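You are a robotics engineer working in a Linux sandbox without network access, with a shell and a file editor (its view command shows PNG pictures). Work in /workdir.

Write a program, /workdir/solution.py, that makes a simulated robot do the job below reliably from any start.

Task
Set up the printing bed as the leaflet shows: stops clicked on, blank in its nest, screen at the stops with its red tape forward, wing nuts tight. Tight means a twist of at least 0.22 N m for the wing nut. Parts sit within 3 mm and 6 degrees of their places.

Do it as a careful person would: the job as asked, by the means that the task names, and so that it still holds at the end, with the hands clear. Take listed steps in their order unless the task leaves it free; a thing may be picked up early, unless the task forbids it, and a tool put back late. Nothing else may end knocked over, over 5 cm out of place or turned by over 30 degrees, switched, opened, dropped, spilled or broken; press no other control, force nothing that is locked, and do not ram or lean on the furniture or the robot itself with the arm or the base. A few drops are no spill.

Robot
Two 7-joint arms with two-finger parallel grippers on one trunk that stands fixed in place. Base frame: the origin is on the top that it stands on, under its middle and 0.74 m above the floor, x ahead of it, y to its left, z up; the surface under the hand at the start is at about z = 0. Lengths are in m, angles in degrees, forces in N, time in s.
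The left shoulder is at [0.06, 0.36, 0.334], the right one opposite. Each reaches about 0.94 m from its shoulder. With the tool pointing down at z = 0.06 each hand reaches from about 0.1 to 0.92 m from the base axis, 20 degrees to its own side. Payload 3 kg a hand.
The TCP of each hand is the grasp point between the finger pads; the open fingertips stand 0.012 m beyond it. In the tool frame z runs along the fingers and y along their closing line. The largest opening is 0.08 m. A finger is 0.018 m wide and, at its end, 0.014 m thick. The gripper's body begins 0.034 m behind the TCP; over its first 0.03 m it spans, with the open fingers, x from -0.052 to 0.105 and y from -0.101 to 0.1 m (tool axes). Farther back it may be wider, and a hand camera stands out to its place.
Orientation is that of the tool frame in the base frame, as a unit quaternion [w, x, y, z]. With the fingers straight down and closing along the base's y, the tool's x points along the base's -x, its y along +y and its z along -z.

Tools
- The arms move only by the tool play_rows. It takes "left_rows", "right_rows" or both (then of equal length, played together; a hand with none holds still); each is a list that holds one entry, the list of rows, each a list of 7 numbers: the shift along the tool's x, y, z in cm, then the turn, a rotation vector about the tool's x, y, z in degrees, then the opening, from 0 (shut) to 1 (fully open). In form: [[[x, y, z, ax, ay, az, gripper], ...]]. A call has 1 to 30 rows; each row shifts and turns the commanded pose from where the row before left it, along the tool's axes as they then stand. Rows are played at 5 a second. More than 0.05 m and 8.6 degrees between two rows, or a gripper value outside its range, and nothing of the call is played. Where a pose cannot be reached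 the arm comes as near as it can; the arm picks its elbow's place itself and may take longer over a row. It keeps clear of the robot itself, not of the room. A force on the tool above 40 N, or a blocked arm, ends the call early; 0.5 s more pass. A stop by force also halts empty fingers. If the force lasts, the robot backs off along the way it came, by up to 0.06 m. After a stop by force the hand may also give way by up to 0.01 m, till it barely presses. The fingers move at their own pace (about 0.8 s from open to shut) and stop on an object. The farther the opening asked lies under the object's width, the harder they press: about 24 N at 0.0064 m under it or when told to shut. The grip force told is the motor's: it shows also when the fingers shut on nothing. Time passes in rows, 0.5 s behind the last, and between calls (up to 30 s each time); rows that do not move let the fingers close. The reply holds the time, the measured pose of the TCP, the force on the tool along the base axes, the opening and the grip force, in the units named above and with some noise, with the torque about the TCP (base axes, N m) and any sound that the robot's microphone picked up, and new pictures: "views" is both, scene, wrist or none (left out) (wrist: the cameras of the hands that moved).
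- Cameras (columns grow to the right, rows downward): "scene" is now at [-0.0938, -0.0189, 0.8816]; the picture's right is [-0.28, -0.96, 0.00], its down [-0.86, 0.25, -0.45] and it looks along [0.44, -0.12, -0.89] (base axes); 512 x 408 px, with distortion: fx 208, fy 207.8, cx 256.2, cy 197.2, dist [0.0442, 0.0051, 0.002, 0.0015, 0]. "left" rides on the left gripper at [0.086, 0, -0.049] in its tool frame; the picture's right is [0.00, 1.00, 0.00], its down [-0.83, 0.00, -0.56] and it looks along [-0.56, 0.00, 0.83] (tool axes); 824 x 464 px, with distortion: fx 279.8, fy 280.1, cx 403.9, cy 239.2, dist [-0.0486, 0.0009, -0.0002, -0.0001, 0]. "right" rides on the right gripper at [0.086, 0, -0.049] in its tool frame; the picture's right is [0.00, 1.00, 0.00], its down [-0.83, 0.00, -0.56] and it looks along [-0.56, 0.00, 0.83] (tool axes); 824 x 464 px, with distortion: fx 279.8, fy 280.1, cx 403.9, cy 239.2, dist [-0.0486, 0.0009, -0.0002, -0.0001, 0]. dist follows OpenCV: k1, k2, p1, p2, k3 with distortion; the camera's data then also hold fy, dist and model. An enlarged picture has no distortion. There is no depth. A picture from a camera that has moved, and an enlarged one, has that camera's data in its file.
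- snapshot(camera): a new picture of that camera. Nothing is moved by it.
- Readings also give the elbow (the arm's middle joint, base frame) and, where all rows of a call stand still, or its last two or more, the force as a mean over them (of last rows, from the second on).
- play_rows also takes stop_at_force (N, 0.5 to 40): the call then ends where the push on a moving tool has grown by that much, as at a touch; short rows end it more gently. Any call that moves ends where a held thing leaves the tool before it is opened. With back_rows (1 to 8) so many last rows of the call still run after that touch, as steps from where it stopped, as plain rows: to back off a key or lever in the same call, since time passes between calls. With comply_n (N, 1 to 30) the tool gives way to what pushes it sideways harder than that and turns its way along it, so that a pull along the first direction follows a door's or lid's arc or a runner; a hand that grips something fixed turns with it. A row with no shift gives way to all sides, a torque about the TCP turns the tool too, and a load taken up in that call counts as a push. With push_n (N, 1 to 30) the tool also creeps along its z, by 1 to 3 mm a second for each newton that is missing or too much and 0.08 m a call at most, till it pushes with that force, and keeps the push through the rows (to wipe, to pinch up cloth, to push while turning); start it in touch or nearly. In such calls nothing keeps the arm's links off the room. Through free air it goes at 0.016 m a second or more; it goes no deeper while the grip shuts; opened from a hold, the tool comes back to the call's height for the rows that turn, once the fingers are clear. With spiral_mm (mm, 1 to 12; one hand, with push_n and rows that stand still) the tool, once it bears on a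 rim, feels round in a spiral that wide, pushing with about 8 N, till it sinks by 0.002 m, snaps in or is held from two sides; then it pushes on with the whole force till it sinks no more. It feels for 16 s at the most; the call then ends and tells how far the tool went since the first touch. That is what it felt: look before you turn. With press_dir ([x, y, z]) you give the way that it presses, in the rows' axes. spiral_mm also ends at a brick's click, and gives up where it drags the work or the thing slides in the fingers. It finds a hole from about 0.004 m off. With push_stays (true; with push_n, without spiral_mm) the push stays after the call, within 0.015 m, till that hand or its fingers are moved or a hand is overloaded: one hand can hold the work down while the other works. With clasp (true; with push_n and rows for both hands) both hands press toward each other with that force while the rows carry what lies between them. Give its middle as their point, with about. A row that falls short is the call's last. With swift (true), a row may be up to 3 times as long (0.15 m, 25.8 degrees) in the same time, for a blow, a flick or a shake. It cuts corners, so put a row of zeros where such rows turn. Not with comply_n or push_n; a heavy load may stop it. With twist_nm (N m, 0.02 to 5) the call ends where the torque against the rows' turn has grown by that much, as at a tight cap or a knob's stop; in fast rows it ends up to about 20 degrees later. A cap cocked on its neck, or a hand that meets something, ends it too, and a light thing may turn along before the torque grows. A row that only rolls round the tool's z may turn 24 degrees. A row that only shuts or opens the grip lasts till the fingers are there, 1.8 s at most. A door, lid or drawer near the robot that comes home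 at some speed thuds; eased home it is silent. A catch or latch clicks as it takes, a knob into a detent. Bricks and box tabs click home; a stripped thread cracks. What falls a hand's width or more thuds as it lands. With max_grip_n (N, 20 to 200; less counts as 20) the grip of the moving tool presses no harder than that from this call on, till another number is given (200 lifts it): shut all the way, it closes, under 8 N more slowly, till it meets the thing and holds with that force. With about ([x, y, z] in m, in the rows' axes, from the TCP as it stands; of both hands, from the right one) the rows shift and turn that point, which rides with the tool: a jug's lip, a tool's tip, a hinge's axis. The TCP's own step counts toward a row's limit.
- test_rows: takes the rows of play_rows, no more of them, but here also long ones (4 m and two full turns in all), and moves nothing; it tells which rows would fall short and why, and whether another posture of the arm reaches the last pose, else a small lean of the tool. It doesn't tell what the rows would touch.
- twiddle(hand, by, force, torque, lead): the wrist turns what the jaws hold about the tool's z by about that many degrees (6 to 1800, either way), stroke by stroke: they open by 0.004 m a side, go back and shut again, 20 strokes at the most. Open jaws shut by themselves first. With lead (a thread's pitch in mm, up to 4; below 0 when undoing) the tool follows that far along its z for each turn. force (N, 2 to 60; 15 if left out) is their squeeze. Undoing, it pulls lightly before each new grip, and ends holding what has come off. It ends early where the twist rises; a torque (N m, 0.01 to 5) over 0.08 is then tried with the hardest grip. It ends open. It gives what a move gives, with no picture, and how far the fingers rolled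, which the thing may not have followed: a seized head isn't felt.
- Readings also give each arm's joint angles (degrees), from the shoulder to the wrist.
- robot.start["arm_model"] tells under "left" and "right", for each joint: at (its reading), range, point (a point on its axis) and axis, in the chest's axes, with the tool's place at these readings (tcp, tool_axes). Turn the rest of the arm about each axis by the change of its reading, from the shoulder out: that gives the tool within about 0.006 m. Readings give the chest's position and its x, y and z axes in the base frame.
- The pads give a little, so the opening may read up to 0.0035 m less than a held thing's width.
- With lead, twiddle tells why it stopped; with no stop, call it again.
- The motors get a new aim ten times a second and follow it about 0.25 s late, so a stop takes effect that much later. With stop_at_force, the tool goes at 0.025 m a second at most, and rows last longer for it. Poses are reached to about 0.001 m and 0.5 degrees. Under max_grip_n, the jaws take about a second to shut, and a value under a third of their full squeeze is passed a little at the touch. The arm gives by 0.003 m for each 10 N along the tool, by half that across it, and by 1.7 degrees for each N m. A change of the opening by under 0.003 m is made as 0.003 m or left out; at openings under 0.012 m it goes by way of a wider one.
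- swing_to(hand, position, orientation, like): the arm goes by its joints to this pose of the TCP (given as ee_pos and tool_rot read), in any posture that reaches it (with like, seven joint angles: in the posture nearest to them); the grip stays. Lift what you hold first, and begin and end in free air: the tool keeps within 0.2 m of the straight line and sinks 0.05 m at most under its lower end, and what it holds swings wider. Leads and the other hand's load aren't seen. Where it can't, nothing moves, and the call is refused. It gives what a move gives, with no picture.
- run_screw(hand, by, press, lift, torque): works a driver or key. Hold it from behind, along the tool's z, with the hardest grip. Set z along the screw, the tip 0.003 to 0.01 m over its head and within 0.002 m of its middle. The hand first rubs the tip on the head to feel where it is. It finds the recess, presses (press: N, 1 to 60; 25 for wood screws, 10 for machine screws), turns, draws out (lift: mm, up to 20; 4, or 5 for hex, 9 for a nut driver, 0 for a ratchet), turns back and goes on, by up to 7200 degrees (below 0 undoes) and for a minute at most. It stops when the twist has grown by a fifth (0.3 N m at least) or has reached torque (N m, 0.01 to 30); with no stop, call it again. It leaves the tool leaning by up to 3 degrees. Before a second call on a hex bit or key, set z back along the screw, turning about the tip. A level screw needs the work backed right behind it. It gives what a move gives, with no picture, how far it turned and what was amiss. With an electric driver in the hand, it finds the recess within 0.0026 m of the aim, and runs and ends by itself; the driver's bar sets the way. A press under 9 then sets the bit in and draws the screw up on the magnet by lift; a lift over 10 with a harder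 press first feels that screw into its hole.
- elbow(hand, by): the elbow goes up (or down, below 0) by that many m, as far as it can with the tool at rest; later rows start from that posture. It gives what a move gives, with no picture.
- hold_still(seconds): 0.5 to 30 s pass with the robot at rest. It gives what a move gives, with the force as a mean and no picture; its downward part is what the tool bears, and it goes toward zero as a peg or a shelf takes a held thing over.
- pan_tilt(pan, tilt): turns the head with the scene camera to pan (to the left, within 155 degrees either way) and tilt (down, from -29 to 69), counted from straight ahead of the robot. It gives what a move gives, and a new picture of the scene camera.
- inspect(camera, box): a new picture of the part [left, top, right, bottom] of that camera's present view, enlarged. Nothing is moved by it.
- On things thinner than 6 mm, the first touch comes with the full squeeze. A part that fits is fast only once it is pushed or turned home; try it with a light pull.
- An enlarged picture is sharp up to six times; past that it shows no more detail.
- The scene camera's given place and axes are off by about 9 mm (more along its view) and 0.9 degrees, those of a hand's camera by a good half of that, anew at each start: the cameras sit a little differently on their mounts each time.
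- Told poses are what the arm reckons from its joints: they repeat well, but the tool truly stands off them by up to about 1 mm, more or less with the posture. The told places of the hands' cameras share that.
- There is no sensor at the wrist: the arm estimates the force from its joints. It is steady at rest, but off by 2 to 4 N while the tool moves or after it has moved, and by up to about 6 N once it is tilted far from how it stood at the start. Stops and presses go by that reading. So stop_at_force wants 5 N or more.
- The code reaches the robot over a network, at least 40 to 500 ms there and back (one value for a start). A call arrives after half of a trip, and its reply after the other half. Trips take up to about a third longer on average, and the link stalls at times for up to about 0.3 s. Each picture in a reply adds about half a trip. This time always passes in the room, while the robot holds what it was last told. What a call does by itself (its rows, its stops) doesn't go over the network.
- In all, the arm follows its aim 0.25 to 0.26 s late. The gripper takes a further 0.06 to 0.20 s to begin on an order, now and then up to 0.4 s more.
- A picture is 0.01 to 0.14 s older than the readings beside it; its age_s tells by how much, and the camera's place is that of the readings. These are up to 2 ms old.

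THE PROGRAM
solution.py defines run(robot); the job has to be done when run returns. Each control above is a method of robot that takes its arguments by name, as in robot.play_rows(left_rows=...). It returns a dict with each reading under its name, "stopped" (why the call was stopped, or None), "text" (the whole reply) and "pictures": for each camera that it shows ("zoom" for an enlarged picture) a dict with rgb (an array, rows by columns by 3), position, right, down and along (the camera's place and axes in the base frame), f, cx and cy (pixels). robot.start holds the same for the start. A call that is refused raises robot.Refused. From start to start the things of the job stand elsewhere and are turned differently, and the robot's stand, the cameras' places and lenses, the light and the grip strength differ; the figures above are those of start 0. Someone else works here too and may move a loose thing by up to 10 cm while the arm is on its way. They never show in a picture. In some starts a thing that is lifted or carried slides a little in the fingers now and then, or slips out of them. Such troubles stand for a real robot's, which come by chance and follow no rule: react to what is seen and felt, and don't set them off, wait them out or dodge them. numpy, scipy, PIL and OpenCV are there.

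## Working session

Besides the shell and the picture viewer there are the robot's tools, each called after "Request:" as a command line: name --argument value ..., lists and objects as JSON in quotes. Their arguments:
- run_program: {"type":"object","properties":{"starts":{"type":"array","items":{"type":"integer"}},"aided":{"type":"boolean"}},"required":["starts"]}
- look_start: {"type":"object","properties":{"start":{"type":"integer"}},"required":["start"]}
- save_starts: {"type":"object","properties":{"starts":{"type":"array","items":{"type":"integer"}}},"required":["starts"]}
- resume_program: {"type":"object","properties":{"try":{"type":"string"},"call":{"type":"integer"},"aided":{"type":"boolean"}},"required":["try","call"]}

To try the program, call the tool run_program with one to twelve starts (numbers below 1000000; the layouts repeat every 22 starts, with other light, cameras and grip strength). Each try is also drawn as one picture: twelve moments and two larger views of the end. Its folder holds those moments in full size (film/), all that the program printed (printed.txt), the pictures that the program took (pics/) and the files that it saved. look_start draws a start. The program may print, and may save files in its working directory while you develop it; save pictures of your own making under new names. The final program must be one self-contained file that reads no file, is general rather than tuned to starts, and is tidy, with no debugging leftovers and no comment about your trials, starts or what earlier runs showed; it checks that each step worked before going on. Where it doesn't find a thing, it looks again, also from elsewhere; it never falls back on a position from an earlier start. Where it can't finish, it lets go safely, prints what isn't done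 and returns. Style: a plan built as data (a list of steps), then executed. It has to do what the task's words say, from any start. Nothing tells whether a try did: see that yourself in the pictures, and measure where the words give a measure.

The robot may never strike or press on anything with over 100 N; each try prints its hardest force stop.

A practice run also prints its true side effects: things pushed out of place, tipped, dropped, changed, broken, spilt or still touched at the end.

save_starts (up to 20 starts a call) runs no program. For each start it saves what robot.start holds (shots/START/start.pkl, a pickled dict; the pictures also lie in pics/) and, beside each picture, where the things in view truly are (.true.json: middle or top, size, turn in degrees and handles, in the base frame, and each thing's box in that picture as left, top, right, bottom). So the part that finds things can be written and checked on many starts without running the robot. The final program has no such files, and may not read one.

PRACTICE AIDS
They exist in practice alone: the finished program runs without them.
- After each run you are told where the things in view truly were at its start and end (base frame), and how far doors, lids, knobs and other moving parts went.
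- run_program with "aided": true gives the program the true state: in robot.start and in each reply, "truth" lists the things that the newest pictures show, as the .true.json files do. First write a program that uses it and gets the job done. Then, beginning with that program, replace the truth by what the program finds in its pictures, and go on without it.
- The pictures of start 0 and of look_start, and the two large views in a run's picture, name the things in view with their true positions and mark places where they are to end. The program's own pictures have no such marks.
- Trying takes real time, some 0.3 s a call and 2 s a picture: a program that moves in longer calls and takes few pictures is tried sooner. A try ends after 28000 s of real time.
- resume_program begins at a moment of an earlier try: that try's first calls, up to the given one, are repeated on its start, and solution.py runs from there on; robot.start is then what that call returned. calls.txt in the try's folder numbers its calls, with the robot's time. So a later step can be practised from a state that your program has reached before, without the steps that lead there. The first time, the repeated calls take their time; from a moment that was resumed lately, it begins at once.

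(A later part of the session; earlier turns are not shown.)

```bash
cd /workdir/runs && ls 025_start7 | grep -v jpg; ls 025_start7/pics | sed -n '1,6p;300,306p'; ls 025_start7/pics | wc -l; sed -n 626,634p 025_start7/calls.txt | cut -c1-200; f=$(ls 025_start7/pics/*zoom*.json | tail -1); cat $f | head -c 900; du -sh /workdir/runs; df -h /workdir | tail -1
```

```text
calls.txt
film
film.png
pics
printed.txt
solution.py
trace.txt
000_left.json
000_left.png
000_right.json
000_right.png
000_scene.json
000_scene.png
1204_zoom.png
1207_right.json
1207_right.png
1208_zoom.json
1208_zoom.png
1213_zoom.json
1213_zoom.png
1066
626 726.4 s inspect
627 728.5 s play_rows
628 728.6 s inspect
629 734.4 s play_rows
630 734.5 s snapshot
631 737.9 s swing_to
632 739.7 s swing_to
633 740.8 s hold_still
634 741.0 s snapshot
{"position": [0.2923, -0.4558, 0.4582], "right": [0.3464, 0.9381, -0.0015], "down": [0.9166, -0.3381, 0.2134], "along": [0.1997, -0.0753, -0.977], "f": 1281.9, "cx": 59.9, "cy": 916.4, "age_s": 0.04}2.1G	/workdir/runs
/dev/vda        252G  3.5G   78G   5% /
```

```bash
cd /workdir && ls && wc -l src/*.py && cat src/10_geometry.py src/20_parts.py src/25_kinds.py src/27_steps.py
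```

```text
__pycache__
build.sh
dbuild.sh
dev
mont.py
pics
runs
shots
solution.py
src
start0
  171 src/10_geometry.py
   53 src/20_parts.py
  105 src/25_kinds.py
   38 src/27_steps.py
  119 src/30_view.py
   43 src/35_fit.py
  154 src/36_find.py
  220 src/40_arm.py
  110 src/50_plan.py
  233 src/60_crew.py
  229 src/70_hands.py
  215 src/80_job.py
   13 src/90_main.py
 1703 total
import functools
import itertools
from typing import NamedTuple

import cv2
import numpy as np
from scipy import ndimage
from scipy.spatial import ConvexHull
from scipy.spatial.transform import Rotation

MM = 0.001
X, Y, Z = np.eye(3)


# ---------------------------------------------------------------- poses and solids

def shift(x=0.0, y=0.0, z=0.0):
    pose = np.eye(4)
    pose[:3, 3] = x, y, z
    return pose


def turn(axis, degrees):
    pose = np.eye(4)
    pose[:3, :3] = Rotation.from_rotvec(np.radians(degrees) * np.asarray(axis)).as_matrix()
    return pose


def nudge(step):
    """The pose made of a shift (m) and a rotation vector (rad)."""
    pose = shift(*step[:3])
    pose[:3, :3] = Rotation.from_rotvec(step[3:]).as_matrix()
    return pose


def step_of(pose):
    return np.r_[pose[:3, 3], Rotation.from_matrix(pose[:3, :3]).as_rotvec()]


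def inverse(pose):
    return np.linalg.inv(pose)


def moved(pose, points):
    return np.asarray(points, float) @ pose[:3, :3].T + pose[:3, 3]


def flat(x, y, yaw, z=0.0):
    return shift(x, y, z) @ turn(Z, yaw)


def yaw_of(pose):
    return float(np.degrees(np.arctan2(-pose[0, 1], pose[1, 1])))


def apart(a, b):
    """Distance (m) and angle (degrees) between two poses."""
    step = step_of(inverse(a) @ b)
    return np.linalg.norm(step[:3]), np.degrees(np.linalg.norm(step[3:]))


def angle_between(a, b):
    return float(np.degrees(np.arccos(np.clip(np.dot(a, b), -1, 1))))


def tool_at(point, yaw, pitch=0.0):
    """Fingers down; a positive pitch leans the hand so that its camera rises."""
    return flat(point[0], point[1], yaw, point[2]) @ turn(Y, 180 + pitch)


def raised(pose, height):
    return shift(z=height) @ pose


class Solid:
    """A convex body, given by its corners in mm. Of a plain one only the outline shows."""

    def __init__(self, corners, plain=False):
        points = np.asarray(corners, float) * MM
        hull = ConvexHull(points)
        self.corners = points[hull.vertices]
        self.planes = np.unique(hull.equations.round(7), axis=0)
        edges = []
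        for face, (triangle, others) in enumerate(zip(hull.simplices, hull.neighbors)):
            for k, other in enumerate(others):
                first, second = hull.equations[face, :3], hull.equations[other, :3]
                if face < other and first @ second < 0.9999:
                    edges.append([*points[np.delete(triangle, k)], first, second])
        self.edges = np.array(edges)
        self.creases = ((self.edges[:, 2] * self.edges[:, 3]).sum(1) < 0.8) & (not plain)

    def distance(self, points):
        return (points @ self.planes[:, :3].T + self.planes[:, 3]).max(-1)

    def hides(self, points, eye):
        start = points @ self.planes[:, :3].T + self.planes[:, 3] + 0.03 * MM
        rate = (eye - points) @ self.planes[:, :3].T
        cut = -start / np.where(np.abs(rate) < 1e-12, 1e-12, rate)
        enter = np.where(rate <= -1e-12, cut, 0).max(1)
        leave = np.where(rate > -1e-12, cut, 1).min(1)
        return np.maximum(enter, 0) < np.minimum(leave, 1)


def box(x0, x1, y0, y1, z0, z1, plain=False):
    return Solid(list(itertools.product((x0, x1), (y0, y1), (z0, z1))), plain)


def circle(x, y, z, radius, sides=32):
    a = np.arange(sides) * 2 * np.pi / sides
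    return np.c_[x + radius * np.cos(a), y + radius * np.sin(a), np.full(sides, z)]


def post(x, y, radius, z0, z1, chamfer=0.0):
    rings = [(z0, radius), (z1 - chamfer, radius), (z1, radius - chamfer)]
    return Solid(np.vstack([circle(x, y, z, r) for z, r in rings]), plain=chamfer > 0)


def oblong(x0, x1, y0, y1, z):
    return [(x0, y0, z), (x1, y0, z), (x1, y1, z), (x0, y1, z)]


def rim(corners, normal):
    """Edges of a closed line (mm) that is drawn on a face with this normal."""
    points = np.asarray(corners, float) * MM
    normals = np.tile(np.asarray(normal, float), (len(points), 1))
    return np.stack([points, np.roll(points, 1, 0), normals, normals], 1)


class Shape:
    """Convex solids and lines on their faces."""

    def __init__(self, solids, rims=()):
        self.solids, self.rims = list(solids), list(rims)
        self.corners = np.vstack([s.corners for s in solids])
        self.edges = np.concatenate([s.edges for s in solids] + list(rims))
        self.drawn = np.concatenate([s.creases for s in solids] + [np.ones(len(r), bool) for r in rims])

    def joined(self, other, pose):
        """This shape with another one on it."""
        solids = [Solid(moved(pose, s.corners) / MM, not s.creases.any()) for s in other.solids]
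        rims = [np.concatenate([moved(pose, r[:, :2]), r[:, 2:] @ pose[:3, :3].T], 1) for r in other.rims]
        return Shape(self.solids + solids, self.rims + rims)

    def marked(self, line):
        """This shape with nothing drawn but the given line."""
        shape = Shape(self.solids, [line])
        shape.edges, shape.drawn = line, np.ones(len(line), bool)
        return shape

    def distance(self, points):
        return np.min([s.distance(points) for s in self.solids], 0)

    def hides(self, points, eye):
        return np.any([s.hides(points, eye) for s in self.solids], 0)

    def outline(self, eye, spacing):
        """Points on the edges that show from the eye, and the edges' directions there."""
        start, end, first, second = self.edges.transpose(1, 0, 2)
        front = ((eye - start) * first).sum(1) > 0, ((eye - start) * second).sum(1) > 0
        seen = (front[0] != front[1]) | (front[0] & self.drawn)
        if not seen.any():
            return np.zeros((0, 3)), np.zeros((0, 3))
        start, along = start[seen], (end - start)[seen]
        length = np.linalg.norm(along, axis=1)
        ends = np.cumsum(length)
        marks = np.arange(spacing / 2, ends[-1], spacing)
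        edge = np.searchsorted(ends, marks)
        share = 1 - (ends[edge] - marks) / length[edge]
        points = start[edge] + along[edge] * share[:, None]
        free = ~self.hides(points, eye)
        return points[free], (along / length[:, None])[edge][free]


# ---------------------------------------------------------------- the parts (mm)
# The bed's frame: origin on the bench under the nest's middle, the rail toward +y.

PLATE, PADS, RAIL, PIN_TOP, STUD_TOP = 21.0, 27.8, 47.0, 35.0, 74.0
PINS = [(-104.6, 0.0), (-60.0, -74.6), (60.0, -74.6)]
STUDS = [(-60.0, 78.1), (60.0, 78.1)]
HEEL, BLOCK = 21.0, 12.0
SIDES = (-1, 1)

BED = Shape(
    [box(-138.9, 138.9, -92.4, 115.7, 0, PLATE, plain=True), box(-109.8, 109.8, 66, 110.7, PLATE, RAIL - 0.4)]
    + [box(a * 60.85, a * 63.8, -31.3, 31.3, PLATE, PLATE + 2.45, plain=True) for a in SIDES]
    + [box(a * 20.1, a * 60.85, b * 28.3, b * 31.3, PLATE, PLATE + 2.45, plain=True) for a in SIDES for b in SIDES]
    + [box(a * 79.2, a * 92.8, b * 49.2, b * 62.8, PLATE, PADS - 0.2, plain=True) for a in SIDES for b in SIDES]
    + [post(x, y, 3, PLATE, PIN_TOP - 0.5, chamfer=1) for x, y in PINS]
    + [post(x, y, 3, RAIL, STUD_TOP - 0.8, chamfer=1) for x, y in STUDS]
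    + [post(x, y + HEEL, 3, RAIL, RAIL + 10.5, chamfer=1) for x, y in STUDS])

STOP = Shape([post(0, 0, 9, -10, 10)], [rim(circle(0, 0, 10 * a, 3.2), a * Z) for a in SIDES])

BLANK = Shape([box(-59.9, 59.9, -27.4, 27.4, -2.4, 2.4)])

WOOD = Shape([box(-50, 50, -22, 22, -BLOCK, 0)])
PATCH = Shape([box(-20, 20, -20, 20, 0, 22)])

TAPE = rim(oblong(-25, 25, -64, -48, 10), Z)[::2]
SCREEN = Shape([box(-95, 95, a * 47, a * 65, -10, 10) for a in SIDES]
               + [box(a * 77, a * 95, -47, 47, -10, 10) for a in SIDES]
               + [box(-80, 80, -50, 50, -9.9, -9.2, plain=True)],
               [rim(oblong(-69, 69, -38.5, 38.5, -9.2), Z), TAPE])

HEEL_HOLE = rim(circle(0, HEEL, 5, 3.5), Z)
STRAP = Shape([Solid(np.vstack([circle(9 * a, 27 * b, 5 * c, 3, 16)
                                for a in SIDES for b in SIDES for c in SIDES]), plain=True)],
              [rim(circle(0, 0, 5, 3.5), Z), HEEL_HOLE])

# A wing nut's frame: origin in the middle of its seat, z up the bore, the wings along y.
WING = [(6.5, 2.1), (17.6, 8.4), (17.6, 17.8), (16.8, 19.7), (14.8, 20.6), (10.9, 20.6), (6.8, 11.6)]
NUT = Shape([post(0, 0, 7.5, 0, 12)]
            + [Solid([(1.9 * b, a * y, z) for y, z in WING for b in SIDES]) for a in SIDES],
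            [rim(circle(0, 0, 12, 3.4), Z), rim(circle(0, 0, 0, 3.4), -Z)])


def hand_shape(opening):
    """Fingers, body, side box and camera in the tool frame, for an opening in m."""
    gap = opening / MM / 2
    fingers = [box(-9, 9, a * gap, a * (gap + 14), -9, 12) for a in SIDES]
    knuckles = [box(-10, 10, a * (gap + 8), a * (gap + 25), -34, -9) for a in SIDES]
    return Shape(fingers + knuckles + [
        box(-20, 20, -101, 101, -60, -34), box(-28, 28, -104, 104, -110, -60),
        box(-52, -25, -22, 22, -85, -46), box(80, 106, -16, 16, -85, -50), box(25, 113, -16, 16, -105, -63)])


# ---------------------------------------------------------------- how the parts lie, look and are held

def at(x, y, z):
    return shift(x * MM, y * MM, z * MM)


class Grasp(NamedTuple):
    """The tool's pose over a resting part, the width held and the opening on the way there."""
    tool: np.ndarray
    width: float
    gape: float
    use: str
    pitch: float
    cost: float


def pinches(x, y, tips, yaws, pitches, width, spare, use, put_pitch=None, cost=0.0):
    """Grasps whose lowest finger corner stands `tips` mm high, over the point x, y."""
    grasps = []
    for yaw, pitch in itertools.product(yaws, pitches):
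        sine, cosine = np.sin(np.radians(pitch)), np.cos(np.radians(pitch))
        ahead = (12 * sine - 9 * np.sign(pitch) * cosine) * min(1.0, abs(pitch) / 45)
        tool = at(x, y, 0) @ turn(Z, yaw) @ tool_at(np.array([ahead, 0, tips + 12 * cosine + 9 * abs(sine)]) * MM, 0, pitch)
        grasps.append(Grasp(tool, width * MM, (width + spare) * MM, use,
                            pitch if put_pitch is None else put_pitch, cost + abs(pitch) / 30))
    return grasps


class Lie(NamedTuple):
    """A way to rest: the part's pose on its support, the turn after which it looks the same, its grasps."""
    pose: np.ndarray
    period: float
    grasps: list


class Kind(NamedTuple):
    """`patch` is where its colour shows from above: half length, half width and height in mm."""
    name: str
    number: int
    shape: Shape
    colour: str
    patch: tuple
    lies: list
    mark: Shape = None


ROUND = range(0, 360, 30)

BEDS = Kind("bed", 1, BED, "plate", (139, 104, 21), [Lie(np.eye(4), 360, [])])

STOPS = Kind("stop", 3, STOP, "orange", (9, 9, 12), [
    Lie(at(0, 0, 10), 0, pinches(0, 0, 7.5, ROUND, [0], 18, 20, "fit")
        + pinches(0, 0, 6, ROUND, [-20, 22], 18, 20, "fit", cost=0.5)
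        + pinches(0, 0, 3, ROUND, [-29, 45], 18, 20, "shunt")),
    Lie(at(0, 0, 9) @ turn(Y, 90), 180,
        pinches(0, 0, 1.5, (0, 180), [45], 18, 20, "right", put_pitch=-28)
        + pinches(0, 0, 1.5, (0, 180), [-28], 18, 20, "right", put_pitch=45)
        + pinches(0, 0, 2, (0, 90, 180, 270), [0, -29, 45], 19, 20, "shunt"))])

BLANKS = Kind("blank", 1, BLANK, "white", (60, 27.5, 5), [
    Lie(at(0, 0, 2.5), 180, pinches(0, 0, 1, (0, 180), [0], 55, 22, "fit")
        + pinches(0, 0, 0.5, (0, 180), [-15, 20], 55, 22, "fit", cost=2)
        + pinches(0, 0, 0.5, (0, 180), [-15, 20, 40], 55, 22, "shunt"))])

SCREENS = Kind("screen", 1, SCREEN, "blue", (69, 38.5, 1), [
    Lie(at(0, 0, 10), 180, pinches(0, -56, 3.5, (0, 180), (0, -15, 15, 30), 18, 22, "fit")
        + pinches(0, 56, 3.5, (0, 180), (0, 25), 18, 22, "shunt"))], SCREEN.marked(TAPE))

STRAPS = Kind("strap", 2, STRAP, "black", (12, 30, 8), [
    Lie(at(0, 0, 5), 180, pinches(0, 0, 2, (90, 270), (0, -15, 15, 30), 24, 22, "fit")
        + pinches(0, 0, 1.5, (90, 270), [-29, 45], 24, 22, "shunt")
        + pinches(0, 0, 2, (0, 180), (0, -29, 45), 60, 18, "shunt"))], STRAP.marked(HEEL_HOLE))

NUTS = Kind("wing nut", 2, NUT, "metal", (12, 12, 9), [
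    Lie(np.eye(4), 180, pinches(0, 0, 3.5, (90, 270), [0], 15, 22, "fit")
        + pinches(0, 0, 6, (0, 180), (0, -29, 45), 36, 20, "shunt")
        + pinches(0, 0, 2, (90, 270), [-29, 45], 15, 22, "shunt")),
    Lie(at(-10.5, 0, 7.5) @ turn(Y, 90), 360,
        pinches(2.5, 0, 1.5, [0], [45, 38], 36, 20, "right", put_pitch=-27)
        + pinches(2.5, 0, 1.5, [180], [-27], 36, 20, "right", put_pitch=43, cost=0.5)
        + pinches(2.5, 0, 1.5, (0, 180), (0, -15, 15, -29, 30, 45), 36, 20, "shunt")
        + pinches(-2, 0, 2, (90, 270), (0, -29, 20, 45), 20, 22, "shunt", cost=2)
        + pinches(0, 0, 2, ROUND, (-29, 52), 36, 20, "shunt", cost=5))])

PARTS = (SCREENS, BLANKS, STRAPS, STOPS, NUTS)


class Thing:
    """A part that rests somewhere; `frame` stands under it on its support."""

    def __init__(self, kind, lie, frame, quality=0.0):
        self.kind, self.lie, self.frame, self.quality = kind, lie, frame, quality

    @property
    def pose(self):
        return self.frame @ self.lie.pose

    @property
    def corners(self):
        return moved(self.pose, self.kind.shape.corners)

    def distance(self, point):
        return float(np.linalg.norm(self.frame[:2, 3] - point[:2]))


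# ---------------------------------------------------------------- the plan

class Step(NamedTuple):
    """A part and its seat on the bed.

    `way_in` leads from where the part is lined up down into the seat, in mm from the seat.
    It counts as in when it has come within `slack` mm; the jaws then open to `release` mm.
    `turns` are the turns about its axis that leave it as good, and `finish` is what ends the step.
    """
    name: str
    kind: Kind
    seat: np.ndarray
    way_in: list
    slack: float
    release: float
    turns: tuple = (0,)
    finish: str = "confirm"


ONTO_PIN = [(0, 0, 18), (0, 0, 15.5), (0, 0, 2.5)]
INTO_NEST = [(0, 0, 8), (0, 0, 4), (0, 0, -0.5)]
UP_TO_STOPS = [(1.5, -2, 24), (1.5, -2, 16), (1.5, 0.7, 15.5), (1.5, 0.7, 8), (0.8, 0.2, 1), (0, 0, -1)]
OVER_STUD = [(0, 0, 32), (0, 0, 28), (0, 0, -0.5)]
ONTO_THREAD = [(0, 0, 22), (0, 0, 18), (0, 0, 7)]

PLAN = [
    Step("side stop", STOPS, at(*PINS[0], PLATE + 10), ONTO_PIN, 8, 34, ROUND, "click"),
    Step("first front stop", STOPS, at(*PINS[1], PLATE + 10), ONTO_PIN, 8, 34, ROUND, "click"),
    Step("second front stop", STOPS, at(*PINS[2], PLATE + 10), ONTO_PIN, 8, 34, ROUND, "click"),
    Step("blank", BLANKS, at(0, 0, PLATE + 2.5), INTO_NEST, 1.7, 68, (0, 180)),
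    Step("screen", SCREENS, at(0, 0, PADS + 10), UP_TO_STOPS, 2.5, 34),
    Step("first strap", STRAPS, at(*STUDS[0], RAIL + 5.5), OVER_STUD, 4, 40),
    Step("second strap", STRAPS, at(*STUDS[1], RAIL + 5.5), OVER_STUD, 4, 40),
    Step("first wing nut", NUTS, at(*STUDS[0], RAIL + 10.7), ONTO_THREAD, 10.5, 48, ROUND, "screw_down"),
    Step("second wing nut", NUTS, at(*STUDS[1], RAIL + 10.7), ONTO_THREAD, 10.5, 48, ROUND, "screw_down"),
]
```

```bash
cd /workdir && cat src/30_view.py src/35_fit.py
```

```text
# ---------------------------------------------------------------- pictures and edge fitting

def told_pose(picture):
    u, _, v = np.linalg.svd(np.c_[picture["right"], picture["down"], picture["along"]])
    pose = shift(*picture["position"])
    pose[:3, :3] = u @ v
    return pose


class View:
    """A picture with its camera. `fix` is the camera's true seat in its told frame."""

    def __init__(self, picture, fix=np.eye(4), blockers=()):
        self.rgb = cv2.GaussianBlur(np.asarray(picture["rgb"], np.float32), (0, 0), 0.8)
        self.size = np.array(self.rgb.shape[1::-1])
        self.told, self.fix = told_pose(picture), fix
        self.focal = np.array([picture["f"], picture.get("fy", picture["f"])])
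        self.centre = np.array([picture["cx"], picture["cy"]]) - 0.5
        self.bend = np.asarray(picture.get("dist", np.zeros(5)), float)
        self.blockers = list(blockers)

    @property
    def pose(self):
        return self.told @ self.fix

    def pixels(self, local):
        """Pixels of points in the camera's frame; far off for what it cannot see."""
        depth = np.maximum(local[..., 2], 1e-6)
        x, y = local[..., 0] / depth, local[..., 1] / depth
        r2 = np.minimum(x * x + y * y, 5.0)
        k1, k2, p1, p2, k3 = self.bend
        gain = 1 + r2 * (k1 + r2 * (k2 + r2 * k3))
        bent = np.stack([x * gain + 2 * p1 * x * y + p2 * (r2 + 2 * x * x),
                         y * gain + 2 * p2 * x * y + p1 * (r2 + 2 * y * y)], -1)
        return np.where(r2[..., None] < 5.0, bent * self.focal + self.centre, -1e4)

    def project(self, points):
        return self.pixels(moved(inverse(self.pose), points))

    def inside(self, pixels, margin=2):
        return ((pixels >= margin) & (pixels <= self.size - 1 - margin)).all(-1)

    def blocked(self, points, more=()):
        hidden = np.zeros(len(points), bool)
        for shape, pose in [*self.blockers, *more]:
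            back = inverse(pose)
            hidden |= shape.hides(moved(back, points), moved(back, self.pose[:3, 3]))
        return hidden

    def colours(self, pixels):
        grid = pixels.reshape(len(pixels), -1, 2).astype(np.float32)
        taken = cv2.remap(self.rgb, grid, None, cv2.INTER_LINEAR, borderMode=cv2.BORDER_REPLICATE)
        return taken.reshape(*pixels.shape[:-1], 3)

    def scale(self, point):
        """Pixels per metre at this point."""
        return self.focal[0] / max(moved(inverse(self.pose), point)[2], 0.03)


class Edges:
    """Where a shape's edges should show in a view, and where they do show."""

    STEP = 0.5

    def __init__(self, view, shape, pose, reach, others=()):
        self.view = view
        scale = view.scale(pose[:3, 3])
        self.grain = max(1.0, scale * 0.2 * MM)
        reach = float(np.clip(reach * scale, 2.0, 40.0))
        points, along = shape.outline(moved(inverse(pose), view.pose[:3, 3]), 4 / scale)
        pixels = view.project(moved(pose, points))
        keep = view.inside(pixels, reach + 2)
        keep[keep] = ~view.blocked(moved(pose, points[keep]), others)
        self.points, pixels = points[keep], pixels[keep]
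        tangent = view.project(moved(pose, self.points + along[keep] * 1e-4)) - pixels
        tangent /= np.linalg.norm(tangent, axis=1, keepdims=True) + 1e-12
        self.normal = tangent[:, ::-1] * [1, -1]
        self.found, self.strength, self.off = pixels, np.zeros(len(pixels)), np.zeros(len(pixels))
        if len(pixels):
            self.search(pixels, tangent, reach)

    def search(self, pixels, tangent, reach):
        span = np.arange(-reach - 1.5, reach + 1.51, self.STEP)
        line = pixels[:, None] + span[:, None] * self.normal[:, None]
        profile = sum(self.view.colours(line + k * tangent[:, None]) for k in (-1.5, 0, 1.5)) / 3
        slope = np.linalg.norm(profile[:, 4:] - profile[:, :-4], axis=2)
        level = profile.mean((1, 2))[:, None] + 30
        slope, span = slope / level, span[2:-2]
        peak = (slope[:, 1:-1] >= slope[:, :-2]) & (slope[:, 1:-1] >= slope[:, 2:])
        merit = peak * np.sqrt(slope[:, 1:-1]) * np.exp(-0.5 * (span[1:-1] / (0.7 * reach)) ** 2)
        best, row = merit.argmax(1) + 1, np.arange(len(pixels))
        before, top, after = slope[row, best - 1], slope[row, best], slope[row, best + 1]
        fine = np.clip(0.5 * (before - after) / (before - 2 * top + after - 1e-9), -0.5, 0.5)
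        self.off = span[best] + fine * self.STEP
        self.found = pixels + self.off[:, None] * self.normal
        self.strength = np.clip((top - 0.04) / 0.16, 0, 1) * (merit.max(1) > 0)

    def misses(self, pose, fix=None):
        camera = self.view.pose if fix is None else self.view.told @ fix
        pixels = self.view.pixels(moved(inverse(camera) @ pose, self.points))
        return ((pixels - self.found) * self.normal).sum(1)


def robust_step(misses, strength, start, spread, width):
    """Least squares that ignores outliers and keeps each unknown within about its spread."""
    free = np.flatnonzero(spread > 0)
    values = start.copy()
    base = misses(values)
    probes = np.eye(len(values))[free] * 1e-5
    slopes = np.stack([(misses(values + p) - base) / 1e-5 for p in probes], 1)
    step = np.zeros(len(free))
    for loosen in (3, 2, 1, 1, 1):
        weight = strength / (1 + ((base + slopes @ step) / (width * loosen)) ** 2) ** 2 / 4
        normal = slopes.T @ (slopes * weight[:, None]) + np.diag(spread[free] ** -2.0)
        step = -np.linalg.solve(normal, slopes.T @ (weight * base) + start[free] / spread[free] ** 2)
    values[free] += step
    return values


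ON_BENCH = np.array([0.02, 0.02, 0, 0, 0, 0.5])


class Fit:
    """A shape's pose, drawn to the edges in some views. It may move about `frame` by `spread`."""

    def __init__(self, views, shape, pose, spread=ON_BENCH, reaches=(5, 3, 1.5, 0.8), frame=None, others=()):
        frame = shift(*pose[:3, 3]) if frame is None else frame
        within, values = inverse(frame) @ pose, np.zeros(6)
        self.pose, self.quality, self.count = pose, 0.0, 0
        for reach in reaches:
            edges = [Edges(view, shape, self.pose, reach * MM, others) for view in views]
            strength = np.concatenate([e.strength for e in edges])
            if len(strength) < 8:
                return

            def misses(step):
                return np.concatenate([e.misses(frame @ nudge(step) @ within) / e.grain for e in edges])

            values = robust_step(misses, strength, values, spread, max(0.8, 0.6 * reach))
            self.pose = frame @ nudge(values) @ within
        self.count = len(strength)
        self.quality = float(np.mean(strength * np.exp(-0.5 * (misses(values) / 0.8) ** 2)))


def calibrate(views, bed, doubt):
    """The bed's pose and the camera's true seat that together explain views from several sides."""
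    spread = np.r_[doubt, doubt, 0.0003, 0.002, 0.002, 5 * doubt, [0.005] * 3, [0.012] * 3]
    values = np.zeros(12)
    for reach in (8, 6, 4, 2.5, 1.5, 1, 1):
        edges = [Edges(view, BED, bed @ nudge(values[:6]), reach * MM) for view in views]

        def misses(step):
            return np.concatenate([e.misses(bed @ nudge(step[:6]), nudge(step[6:])) for e in edges])

        strength = np.concatenate([e.strength for e in edges])
        values = robust_step(misses, strength, values, spread, max(0.7, 0.6 * reach))
        for view in views:
            view.fix = nudge(values[6:])
    quality = float(np.mean(strength * np.exp(-0.5 * (misses(values) / 0.8) ** 2)))
    return bed @ nudge(values[:6]), nudge(values[6:]), quality
```

```bash
cd /workdir && cat src/36_find.py src/40_arm.py
```

```text
# ---------------------------------------------------------------- finding things by their colour

CELL = 2 * MM


def ramp(values, low, high):
    return np.clip((values - low) / (high - low), 0, 1)


def tones(rgb):
    """Warmth, greenness and lightness, as logarithms."""
    red, green, blue = np.moveaxis(np.log(rgb + 8), -1, 0)
    return np.stack([(red - blue) / 2, green - (red + blue) / 2, green], -1)


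def bench_tone(view):
    pixels = tones(view.rgb[::4, ::4]).reshape(-1, 3)
    warmth = np.percentile(pixels[:, 0], 80)
    return np.median(pixels[np.abs(pixels[:, 0] - warmth) < 0.09], 0)


def evidence(colour, tone):
    """How well tones, taken against the bench's, suit a colour."""
    warm, green, light = np.moveaxis(tone, -1, 0)
    grey = ramp(warm, -0.1, -0.2) * ramp(warm, -0.54, -0.44)
    return {
        "plate": lambda: grey * ramp(green, 0.015, 0.045) * ramp(light, -0.6, -0.3),
        "blue": lambda: ramp(warm, -0.42, -0.54),
        "white": lambda: grey * ramp(light, 0.25, 0.5) * ramp(green, 0.07, 0.04),
        "black": lambda: grey * ramp(light, 0.1, -0.15) * ramp(green, 0.06, 0.03),
        "orange": lambda: ramp(warm, 0.05, 0.13) * ramp(green, -0.25, -0.15),
        "metal": lambda: ramp(warm, -0.06, -0.16) * ramp(warm, -0.5, -0.42) * ramp(np.abs(green), 0.06, 0.035),
        "bench": lambda: ramp(np.abs(warm), 0.11, 0.07) * ramp(np.abs(green), 0.07, 0.045),
    }[colour]()


def ground(area, cell, z):
    """A level grid of points (x by y by 3) over the area x0, x1, y0, y1."""
    x, y = np.meshgrid(np.arange(*area[:2], cell), np.arange(*area[2:], cell), indexing="ij")
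    return np.stack([x, y, np.full_like(x, z)], -1)


def covered(view, bodies, margin):
    """The part of the picture that these bodies take up."""
    mask = np.zeros(view.rgb.shape[:2], np.uint8)
    for shape, pose in bodies:
        for solid in shape.solids:
            pixels = view.project(moved(pose, solid.corners))
            pixels = pixels[(np.abs(pixels) < 5000).all(1)]
            if len(pixels) > 2:
                cv2.fillConvexPoly(mask, cv2.convexHull(pixels.round().astype(np.int32)), 1)
    return cv2.dilate(mask, np.ones((2 * margin + 1,) * 2, np.uint8))


def from_above(view, points, known):
    """The tones at the points, taken against the bench's, and which points show beside the known bodies."""
    pixels = view.project(points)
    shown = view.inside(pixels)
    column, row = np.where(shown[..., None], pixels, 0).round().astype(int).transpose(2, 0, 1)
    shown &= covered(view, [*view.blockers, *known], 4)[row, column] == 0
    return tones(view.colours(pixels)) - bench_tone(view), shown


def stencil(kind, yaw):
    """Weights over the kind's patch of colour and over a band round it."""
    length, width = np.array(kind.patch[:2]) * MM
    reach = np.ceil((np.hypot(length, width) + 20 * MM) / CELL) * CELL
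    points = moved(turn(Z, -yaw), ground((-reach, reach + CELL / 2) * 2, CELL, 0))
    x, y = points[..., 0], points[..., 1]
    beyond = np.hypot(x, y) - length if length == width else np.maximum(np.abs(x) - length, np.abs(y) - width)
    inner, outer = beyond < 0, (beyond > 9 * MM) & (beyond < 18 * MM)
    if kind is BEDS:
        rail = (np.abs(x) < 105 * MM) & (np.abs(y - 76 * MM) < 18 * MM)
        inner, outer = inner & ~rail & ((np.abs(x) > 105 * MM) | (y < 40 * MM)), outer | rail
    return np.float32(inner / inner.sum()), np.float32(outer / outer.sum())


def sightings(view, kind, area, least, known=()):
    """Places in the area, best first, where the view shows a patch like this kind's: score, point, yaw."""
    points = ground(area, CELL, kind.patch[2] * MM)
    tone, shown = from_above(view, points, known)
    shade = np.float32(evidence(kind.colour, tone) * shown)
    stray = np.float32(shade + 0.35 * (1 - ramp(tone[..., 0], -0.15, -0.08) * shown))
    step = 360 if kind.patch[0] == kind.patch[1] else 7.5 if kind.patch[0] > 50 else 15
    yaws = np.arange(0, kind.lies[0].period or 360, step)
    scores = np.array([cv2.filter2D(shade, -1, inner) - cv2.filter2D(stray, -1, outer)
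                       for inner, outer in (stencil(kind, yaw) for yaw in yaws)])
    best, found = ndimage.gaussian_filter(scores.max(0), 0.7), []
    while best.max() > least and len(found) < 8:
        place = np.unravel_index(best.argmax(), best.shape)
        found.append((best[place], points[place], yaws[scores[:, place[0], place[1]].argmax()]))
        best[np.linalg.norm(points - points[place], axis=2) < (min(kind.patch[:2]) + 12) * MM] = -1
    return found


def settle(views, thing, reaches, others=()):
    """The thing, drawn to its edges while it stays on its support."""
    spread = np.array([0.02, 0.02, 0, 0, 0, 0.5 if thing.lie.period else 0])
    fit = Fit(views, thing.kind.shape, thing.pose, spread, reaches, thing.frame, others)
    return Thing(thing.kind, thing.lie, fit.pose @ inverse(thing.lie.pose), fit.quality)


def oriented(views, thing, others=()):
    """Of a thing and its half-turned twin, the one whose mark shows."""
    if thing.kind.mark is None:
        return thing
    twins = [thing, Thing(thing.kind, thing.lie, thing.frame @ turn(Z, 180), thing.quality)]
    return max(twins, key=lambda twin: Fit(views, thing.kind.mark, twin.pose, np.full(6, 1e-4), (0.6,), None, others).quality)


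def recognise(view, kind, frames, others=()):
    """The best way in which a thing of this kind, resting at about one of the frames, explains the view."""
    guesses = []
    for frame, lie in itertools.product(frames, kind.lies):
        yaws = range(0, lie.period or 1, 30) if kind.patch[0] == kind.patch[1] else [0]
        guesses += [Thing(kind, lie, frame @ turn(Z, yaw)) for yaw in yaws]
    size = max(kind.patch[:2]) / 10
    guesses = [settle([view], guess, (4 + size, 3 + size / 2, 2.5), others) for guess in guesses]
    guesses = sorted(guesses, key=lambda guess: -guess.quality)[:3]
    guesses = [settle([view], guess, (3, 2, 1.2, 0.8), others) for guess in guesses]
    return oriented([view], max(guesses, key=lambda guess: guess.quality), others)


class Land:
    """The bench as the views show it: its walls, and a bound on the height of whatever else stands on it."""

    AREA, CELL = (-0.2, 1.1, -1.2, 1.4), 0.01

    def __init__(self, views, known):
        points = ground(self.AREA, self.CELL, 0)
        bare = seen = np.zeros(points.shape[:2], bool)
        for view in views:
            tone, shown = from_above(view, points, known)
            bare, seen = bare | shown & (evidence("bench", tone) > 0.3), seen | shown
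        square = np.ones((3, 3), bool)
        bare = ndimage.binary_opening(ndimage.binary_closing(bare), square)
        labels, _ = ndimage.label(bare | ~seen & ndimage.binary_fill_holes(seen))
        bare &= labels == np.bincount(labels[bare]).argmax()
        x, y = points[bare].T[:2] / MM
        (right, left), front = np.percentile(y, [0.1, 99.9]), x.max()
        self.walls = Shape([box(-300, 1500, left, left + 500, 0, 1500), box(-300, 1500, right - 500, right, 0, 1500),
                            box(front, front + 500, -1500, 1500, 0, 1500)])
        taken = ndimage.binary_opening(seen & ~bare & (points[..., 0] > 0.25), square)
        broad = ndimage.binary_opening(taken, np.ones((12, 12), bool))
        leaning = np.minimum(1.45 * self.CELL * np.cumsum(broad, 0), 0.28) * broad
        height = np.maximum(0.03 * (taken & ~ndimage.binary_dilation(broad, square, 2)), leaning)
        levels = np.arange(0, 0.46, self.CELL)
        self.field = self.CELL * (ndimage.distance_transform_edt(levels >= height[..., None]) - 0.7)

    def gaps(self, points):
        cells = (points - [*self.AREA[::2], 0]) / self.CELL
        return ndimage.map_coordinates(self.field, np.moveaxis(cells, -1, 0), order=1, mode="nearest")


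# ---------------------------------------------------------------- the arms

class Trouble(Exception):
    """Something did not go as planned; the step is to be taken up afresh."""


class GiveUp(Exception):
    """The job cannot be finished."""


class Chain:
    """An arm's kinematics, for many postures at once."""

    def __init__(self, model, chest):
        self.zero = np.radians(model["at"])
        self.low, self.high = np.radians(model["range"]).T
        self.points = moved(chest, model["point"])
        self.axes = np.array(model["axis"]) @ chest[:3, :3].T
        self.axes /= np.linalg.norm(self.axes, axis=1, keepdims=True)
        self.tool = shift(*moved(chest, model["tcp"]))
        self.tool[:3, :3] = Rotation.from_matrix(chest[:3, :3] @ np.array(model["tool_axes"]).T).as_matrix()

    def forward(self, joints):
        pose = np.tile(np.eye(4), (len(joints), 1, 1))
        points, axes = [], []
        for k, (point, axis) in enumerate(zip(self.points, self.axes)):
            points.append(pose[:, :3, :3] @ point + pose[:, :3, 3])
            axes.append(pose[:, :3, :3] @ axis)
            angle, cross = (joints[:, k] - self.zero[k])[:, None, None], np.cross(np.eye(3), axis)
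            link = np.tile(np.eye(4), (len(joints), 1, 1))
            link[:, :3, :3] += np.sin(angle) * cross + (1 - np.cos(angle)) * (cross @ cross)
            link[:, :3, 3] = point - link[:, :3, :3] @ point
            pose = pose @ link
        return pose @ self.tool, np.stack(points, 1), np.stack(axes, 1)

    def solve(self, goals, joints, rounds, pull=0.0):
        """Postures near the given ones that reach the goals, and which of them do."""
        margin = np.radians(3)
        for k in range(rounds + 1):
            tool, points, axes = self.forward(joints)
            twist = Rotation.from_matrix(goals[:, :3, :3] @ tool[:, :3, :3].transpose(0, 2, 1)).as_rotvec()
            error = np.c_[goals[:, :3, 3] - tool[:, :3, 3], 0.3 * twist]
            if k == rounds:
                return joints, np.linalg.norm(error, axis=1) < 1.5 * MM
            rates = np.concatenate([np.cross(axes, tool[:, None, :3, 3] - points), 0.3 * axes], 2)
            wish = -joints * [0, 0, 1, 0, 1, 0, 0] * pull * (k < rounds - 5)
            error -= np.einsum("nji,nj->ni", rates, wish)
            gains = np.linalg.solve(rates.transpose(0, 2, 1) @ rates + 4e-4 * np.eye(6), error[..., None])
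            step = wish + (rates @ gains)[..., 0]
            step *= np.minimum(1, 0.5 / (np.abs(step).max(1, keepdims=True) + 1e-9))
            joints = np.clip(joints + step, self.low + margin, self.high - margin)

    def seeds(self, goals):
        """Postures to begin from for each goal: elbow up and out to either side, wrist wound either way."""
        reach = goals[:, :3, 3] - 0.2 * goals[:, :3, 2] - self.points[0]
        heading = np.degrees(np.arctan2(reach[:, 1], reach[:, 0])) * self.axes[0, 2]
        kinds = np.array([[-0.7 * swivel, lean, swivel, 135, 0.5 * swivel, 55, roll]
                          for swivel, lean in ((0, 0), (-35, 0), (35, 0), (-75, 30), (75, 30), (-75, -50), (75, -50))
                          for roll in (-150, -45, 60)])
        return np.radians(kinds + heading[:, None, None] * np.eye(7)[0])

    def strain(self, joints):
        """A cost for joints near their ends, for twisted links and for a tightly folded elbow."""
        room = np.minimum(joints - self.low, self.high - joints)
        folded = 2 * np.exp((np.degrees(joints[:, 3]) - 160) / 5)
        return np.exp(-room / np.radians(8)).sum(1) * 3 + (joints[:, [2, 4]] ** 2).sum(1) * 0.25 + folded

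    def balls(self, joints):
        """Centres and radii of balls that cover the arm: the first seven its pedestal."""
        tool, points, axes = self.forward(joints)
        shoulder, upper, elbow, wrist, flange = (points[:, k] for k in (0, 2, 3, 4, 6))
        fore = axes[:, 4] * np.sign(((wrist - elbow) * axes[:, 4]).sum(1))[:, None]
        along = tool[:, :3, 2]
        balls = [(shoulder - [0, 0, drop], r) for drop, r in ((0.3, 0.08), (0.23, 0.07), (0.15, 0.065), (0.07, 0.07))]
        balls += [(shoulder + axes[:, 1] * side, 0.065) for side in (-0.065, 0, 0.065)]
        balls += [(shoulder + (upper - shoulder) * k, 0.062) for k in (0.35, 0.65, 0.95)]
        balls += [(elbow + axes[:, 3] * side, 0.065) for side in (-0.05, 0.05)]
        balls += [(wrist - fore * back, 0.068) for back in (0.3, 0.2, 0.1)]
        balls += [(wrist, 0.075), (flange - along * 0.13, 0.055), (flange - along * 0.04, 0.06)]
        return np.stack([b for b, _ in balls], 1), np.array([r for _, r in balls])


class Arm:
    """`pose` is where the tool was last read, `aim` where it was last sent."""

    def __init__(self, robot, name):
        start = robot.start
        self.robot, self.name, self.heard = robot, name, ""
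        chest = shift(*start["chest position"])
        chest[:3, :3] = np.array(start["chest axes"]).T
        self.chain = Chain(start["arm_model"][name], chest)
        self.read(start)
        self.aim, self.opening = self.pose, self.width
        self.lens = start["pictures"][name]
        self.mount, self.fix = inverse(self.pose) @ told_pose(self.lens), np.eye(4)
        self.home = tool_at((0.38, self.chain.points[0, 1], 0.6), 0, 20)
        seed = self.chain.seeds(self.home[None])[:, 1]
        self.home_joints = self.chain.solve(self.home[None], seed, 40, pull=0.05)[0][0]

    def read(self, reply):
        w, x, y, z = reply[f"{self.name}_tool_rot"]
        self.pose = shift(*reply[f"{self.name}_ee_pos"])
        self.pose[:3, :3] = Rotation.from_quat([x, y, z, w]).as_matrix()
        self.joints = np.radians(reply[f"{self.name}_joint angles"])
        self.width = reply[f"{self.name}_gripper_width"]
        self.force, self.twist = np.array(reply[f"{self.name}_wrist_force"]), reply[f"{self.name}_wrist_torque"][2]
        self.heard += "".join(line for line in reply["text"].splitlines() if line.startswith("heard"))
        return reply

    def row(self, step=np.eye(4), opening=None):
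        values = step_of(step)
        opening = self.opening if opening is None else opening
        return [*(values[:3] * 100).tolist(), *np.degrees(values[3:]).tolist(), float(np.clip(opening / 0.08, 0, 1))]

    def line(self, start, goal, stride=0.04, degrees=8.0):
        """Rows that lead straight from one pose to another."""
        distance, angle = apart(start, goal)
        count = max(1, int(np.ceil(max(distance / stride, angle / degrees))))
        whole = step_of(inverse(start) @ goal)
        poses = [nudge(whole * k / count) for k in range(count + 1)]
        return [self.row(inverse(a) @ b) for a, b in zip(poses, poses[1:])]

    def roll(self, degrees, lead=0.0):
        """Rows that turn the tool about its z, and follow a thread with this lead."""
        count = int(abs(degrees) / 22) + 1
        return [self.row(shift(z=lead * degrees / 360 / count) @ turn(Z, degrees / count))] * count

    def play(self, rows, **options):
        for k in range(0, len(rows), 30):
            reply = self.read(self.robot.play_rows(**{f"{self.name}_rows": [rows[k:k + 30]]}, views="none", **options))
            for row in rows[k:k + 30]:
                self.aim = self.aim @ nudge(np.r_[np.array(row[:3]) / 100, np.radians(row[3:6])])
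            if reply["stopped"]:
                self.aim = self.pose
                break
        return reply

    def move(self, goal, stride=0.04, **options):
        return self.play(self.line(self.aim, goal, stride), **options)

    def creep(self, goal, **options):
        """A short move that allows for how far the tool stands off its aim."""
        return self.move(goal @ inverse(self.pose) @ self.aim, 0.01, **options)

    def reach(self, goal, stride=0.04):
        """A move that has to arrive."""
        self.move(goal, stride)
        distance, angle = apart(self.pose, goal)
        if distance > 4 * MM or angle > 3:
            self.aim = self.pose
            raise Trouble(f"the {self.name} hand was held up")

    def ease(self, goal):
        """A move in small steps that ends where the tool falls behind; returns whether it got there."""
        way = (goal - self.aim)[:3, 3]
        way /= np.linalg.norm(way) + 1e-9
        for row in self.line(self.aim, goal, 2 * MM):
            if self.play([row])["stopped"] or (self.aim - self.pose)[:3, 3] @ way > 2 * MM:
                return False
        return True

    def feel(self):
        """Feels round for the way down under a part that bears on a rim, and pushes the part in lightly."""
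        self.play([self.row()] * 2, push_n=8, spiral_mm=3, press_dir=(-self.aim[2, :3]).tolist())
        self.aim = self.pose

    def let_go(self, opening):
        """Takes any push or pull off the part, then opens the jaws."""
        self.move(raised(self.aim, (self.pose - self.aim)[2, 3]), 2 * MM)
        self.grip(opening)

    def grip(self, opening):
        self.opening = opening
        return self.play([self.row()] * 2)

    def rest(self, seconds=0.5):
        return self.read(self.robot.hold_still(seconds=seconds))

    def steady_twist(self):
        """The mean torque about the upright, at rest."""
        return np.mean([self.rest()[f"{self.name}_wrist_torque"][2] for _ in range(3)])

    def reaches(self, poses):
        rows = [self.row(inverse(a) @ b) for a, b in zip([self.aim, *poses], poses)]
        return "short" not in self.robot.test_rows(**{f"{self.name}_rows": [rows]})["text"]

    def swing(self, goal, joints):
        x, y, z, w = Rotation.from_matrix(goal[:3, :3]).as_quat().tolist()
        try:
            reply = self.robot.swing_to(hand=self.name, position=goal[:3, 3].tolist(), orientation=[w, x, y, z],
                                        like=np.degrees(joints).tolist())
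        except self.robot.Refused:
            return False
        self.read(reply)
        self.aim = self.pose if reply["stopped"] else goal
        return not reply["stopped"]

    def view(self, picture):
        """The picture with the tool's pose at its taking; the fingers hide what is behind them."""
        view = View(picture, self.fix)
        view.tool = view.told @ inverse(self.mount)
        view.blockers = [(Shape(hand_shape(max(self.width - 2 * MM, 0)).solids[:6]), view.tool)]
        return view

    def look(self):
        return self.view(self.robot.snapshot(camera=self.name)["pictures"][self.name])

    def look_at(self, points):
        """An enlarged picture of these points."""
        lens = View(self.lens)
        pixels = lens.pixels(moved(inverse(self.pose @ self.mount @ self.fix), points))
        low, high = np.clip(pixels.min(0) - 10, 0, lens.size), np.clip(pixels.max(0) + 10, 0, lens.size)
        span = max(*((high - low) / lens.size), 1 / 5) * lens.size
        if span[0] > 0.8 * lens.size[0]:
            return self.look()
        corner = np.clip((low + high - span) / 2, 0, lens.size - span)
        frame = np.r_[corner, corner + span].astype(int).tolist()
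        return self.view(self.robot.inspect(camera=self.name, box=frame)["pictures"]["zoom"])
```

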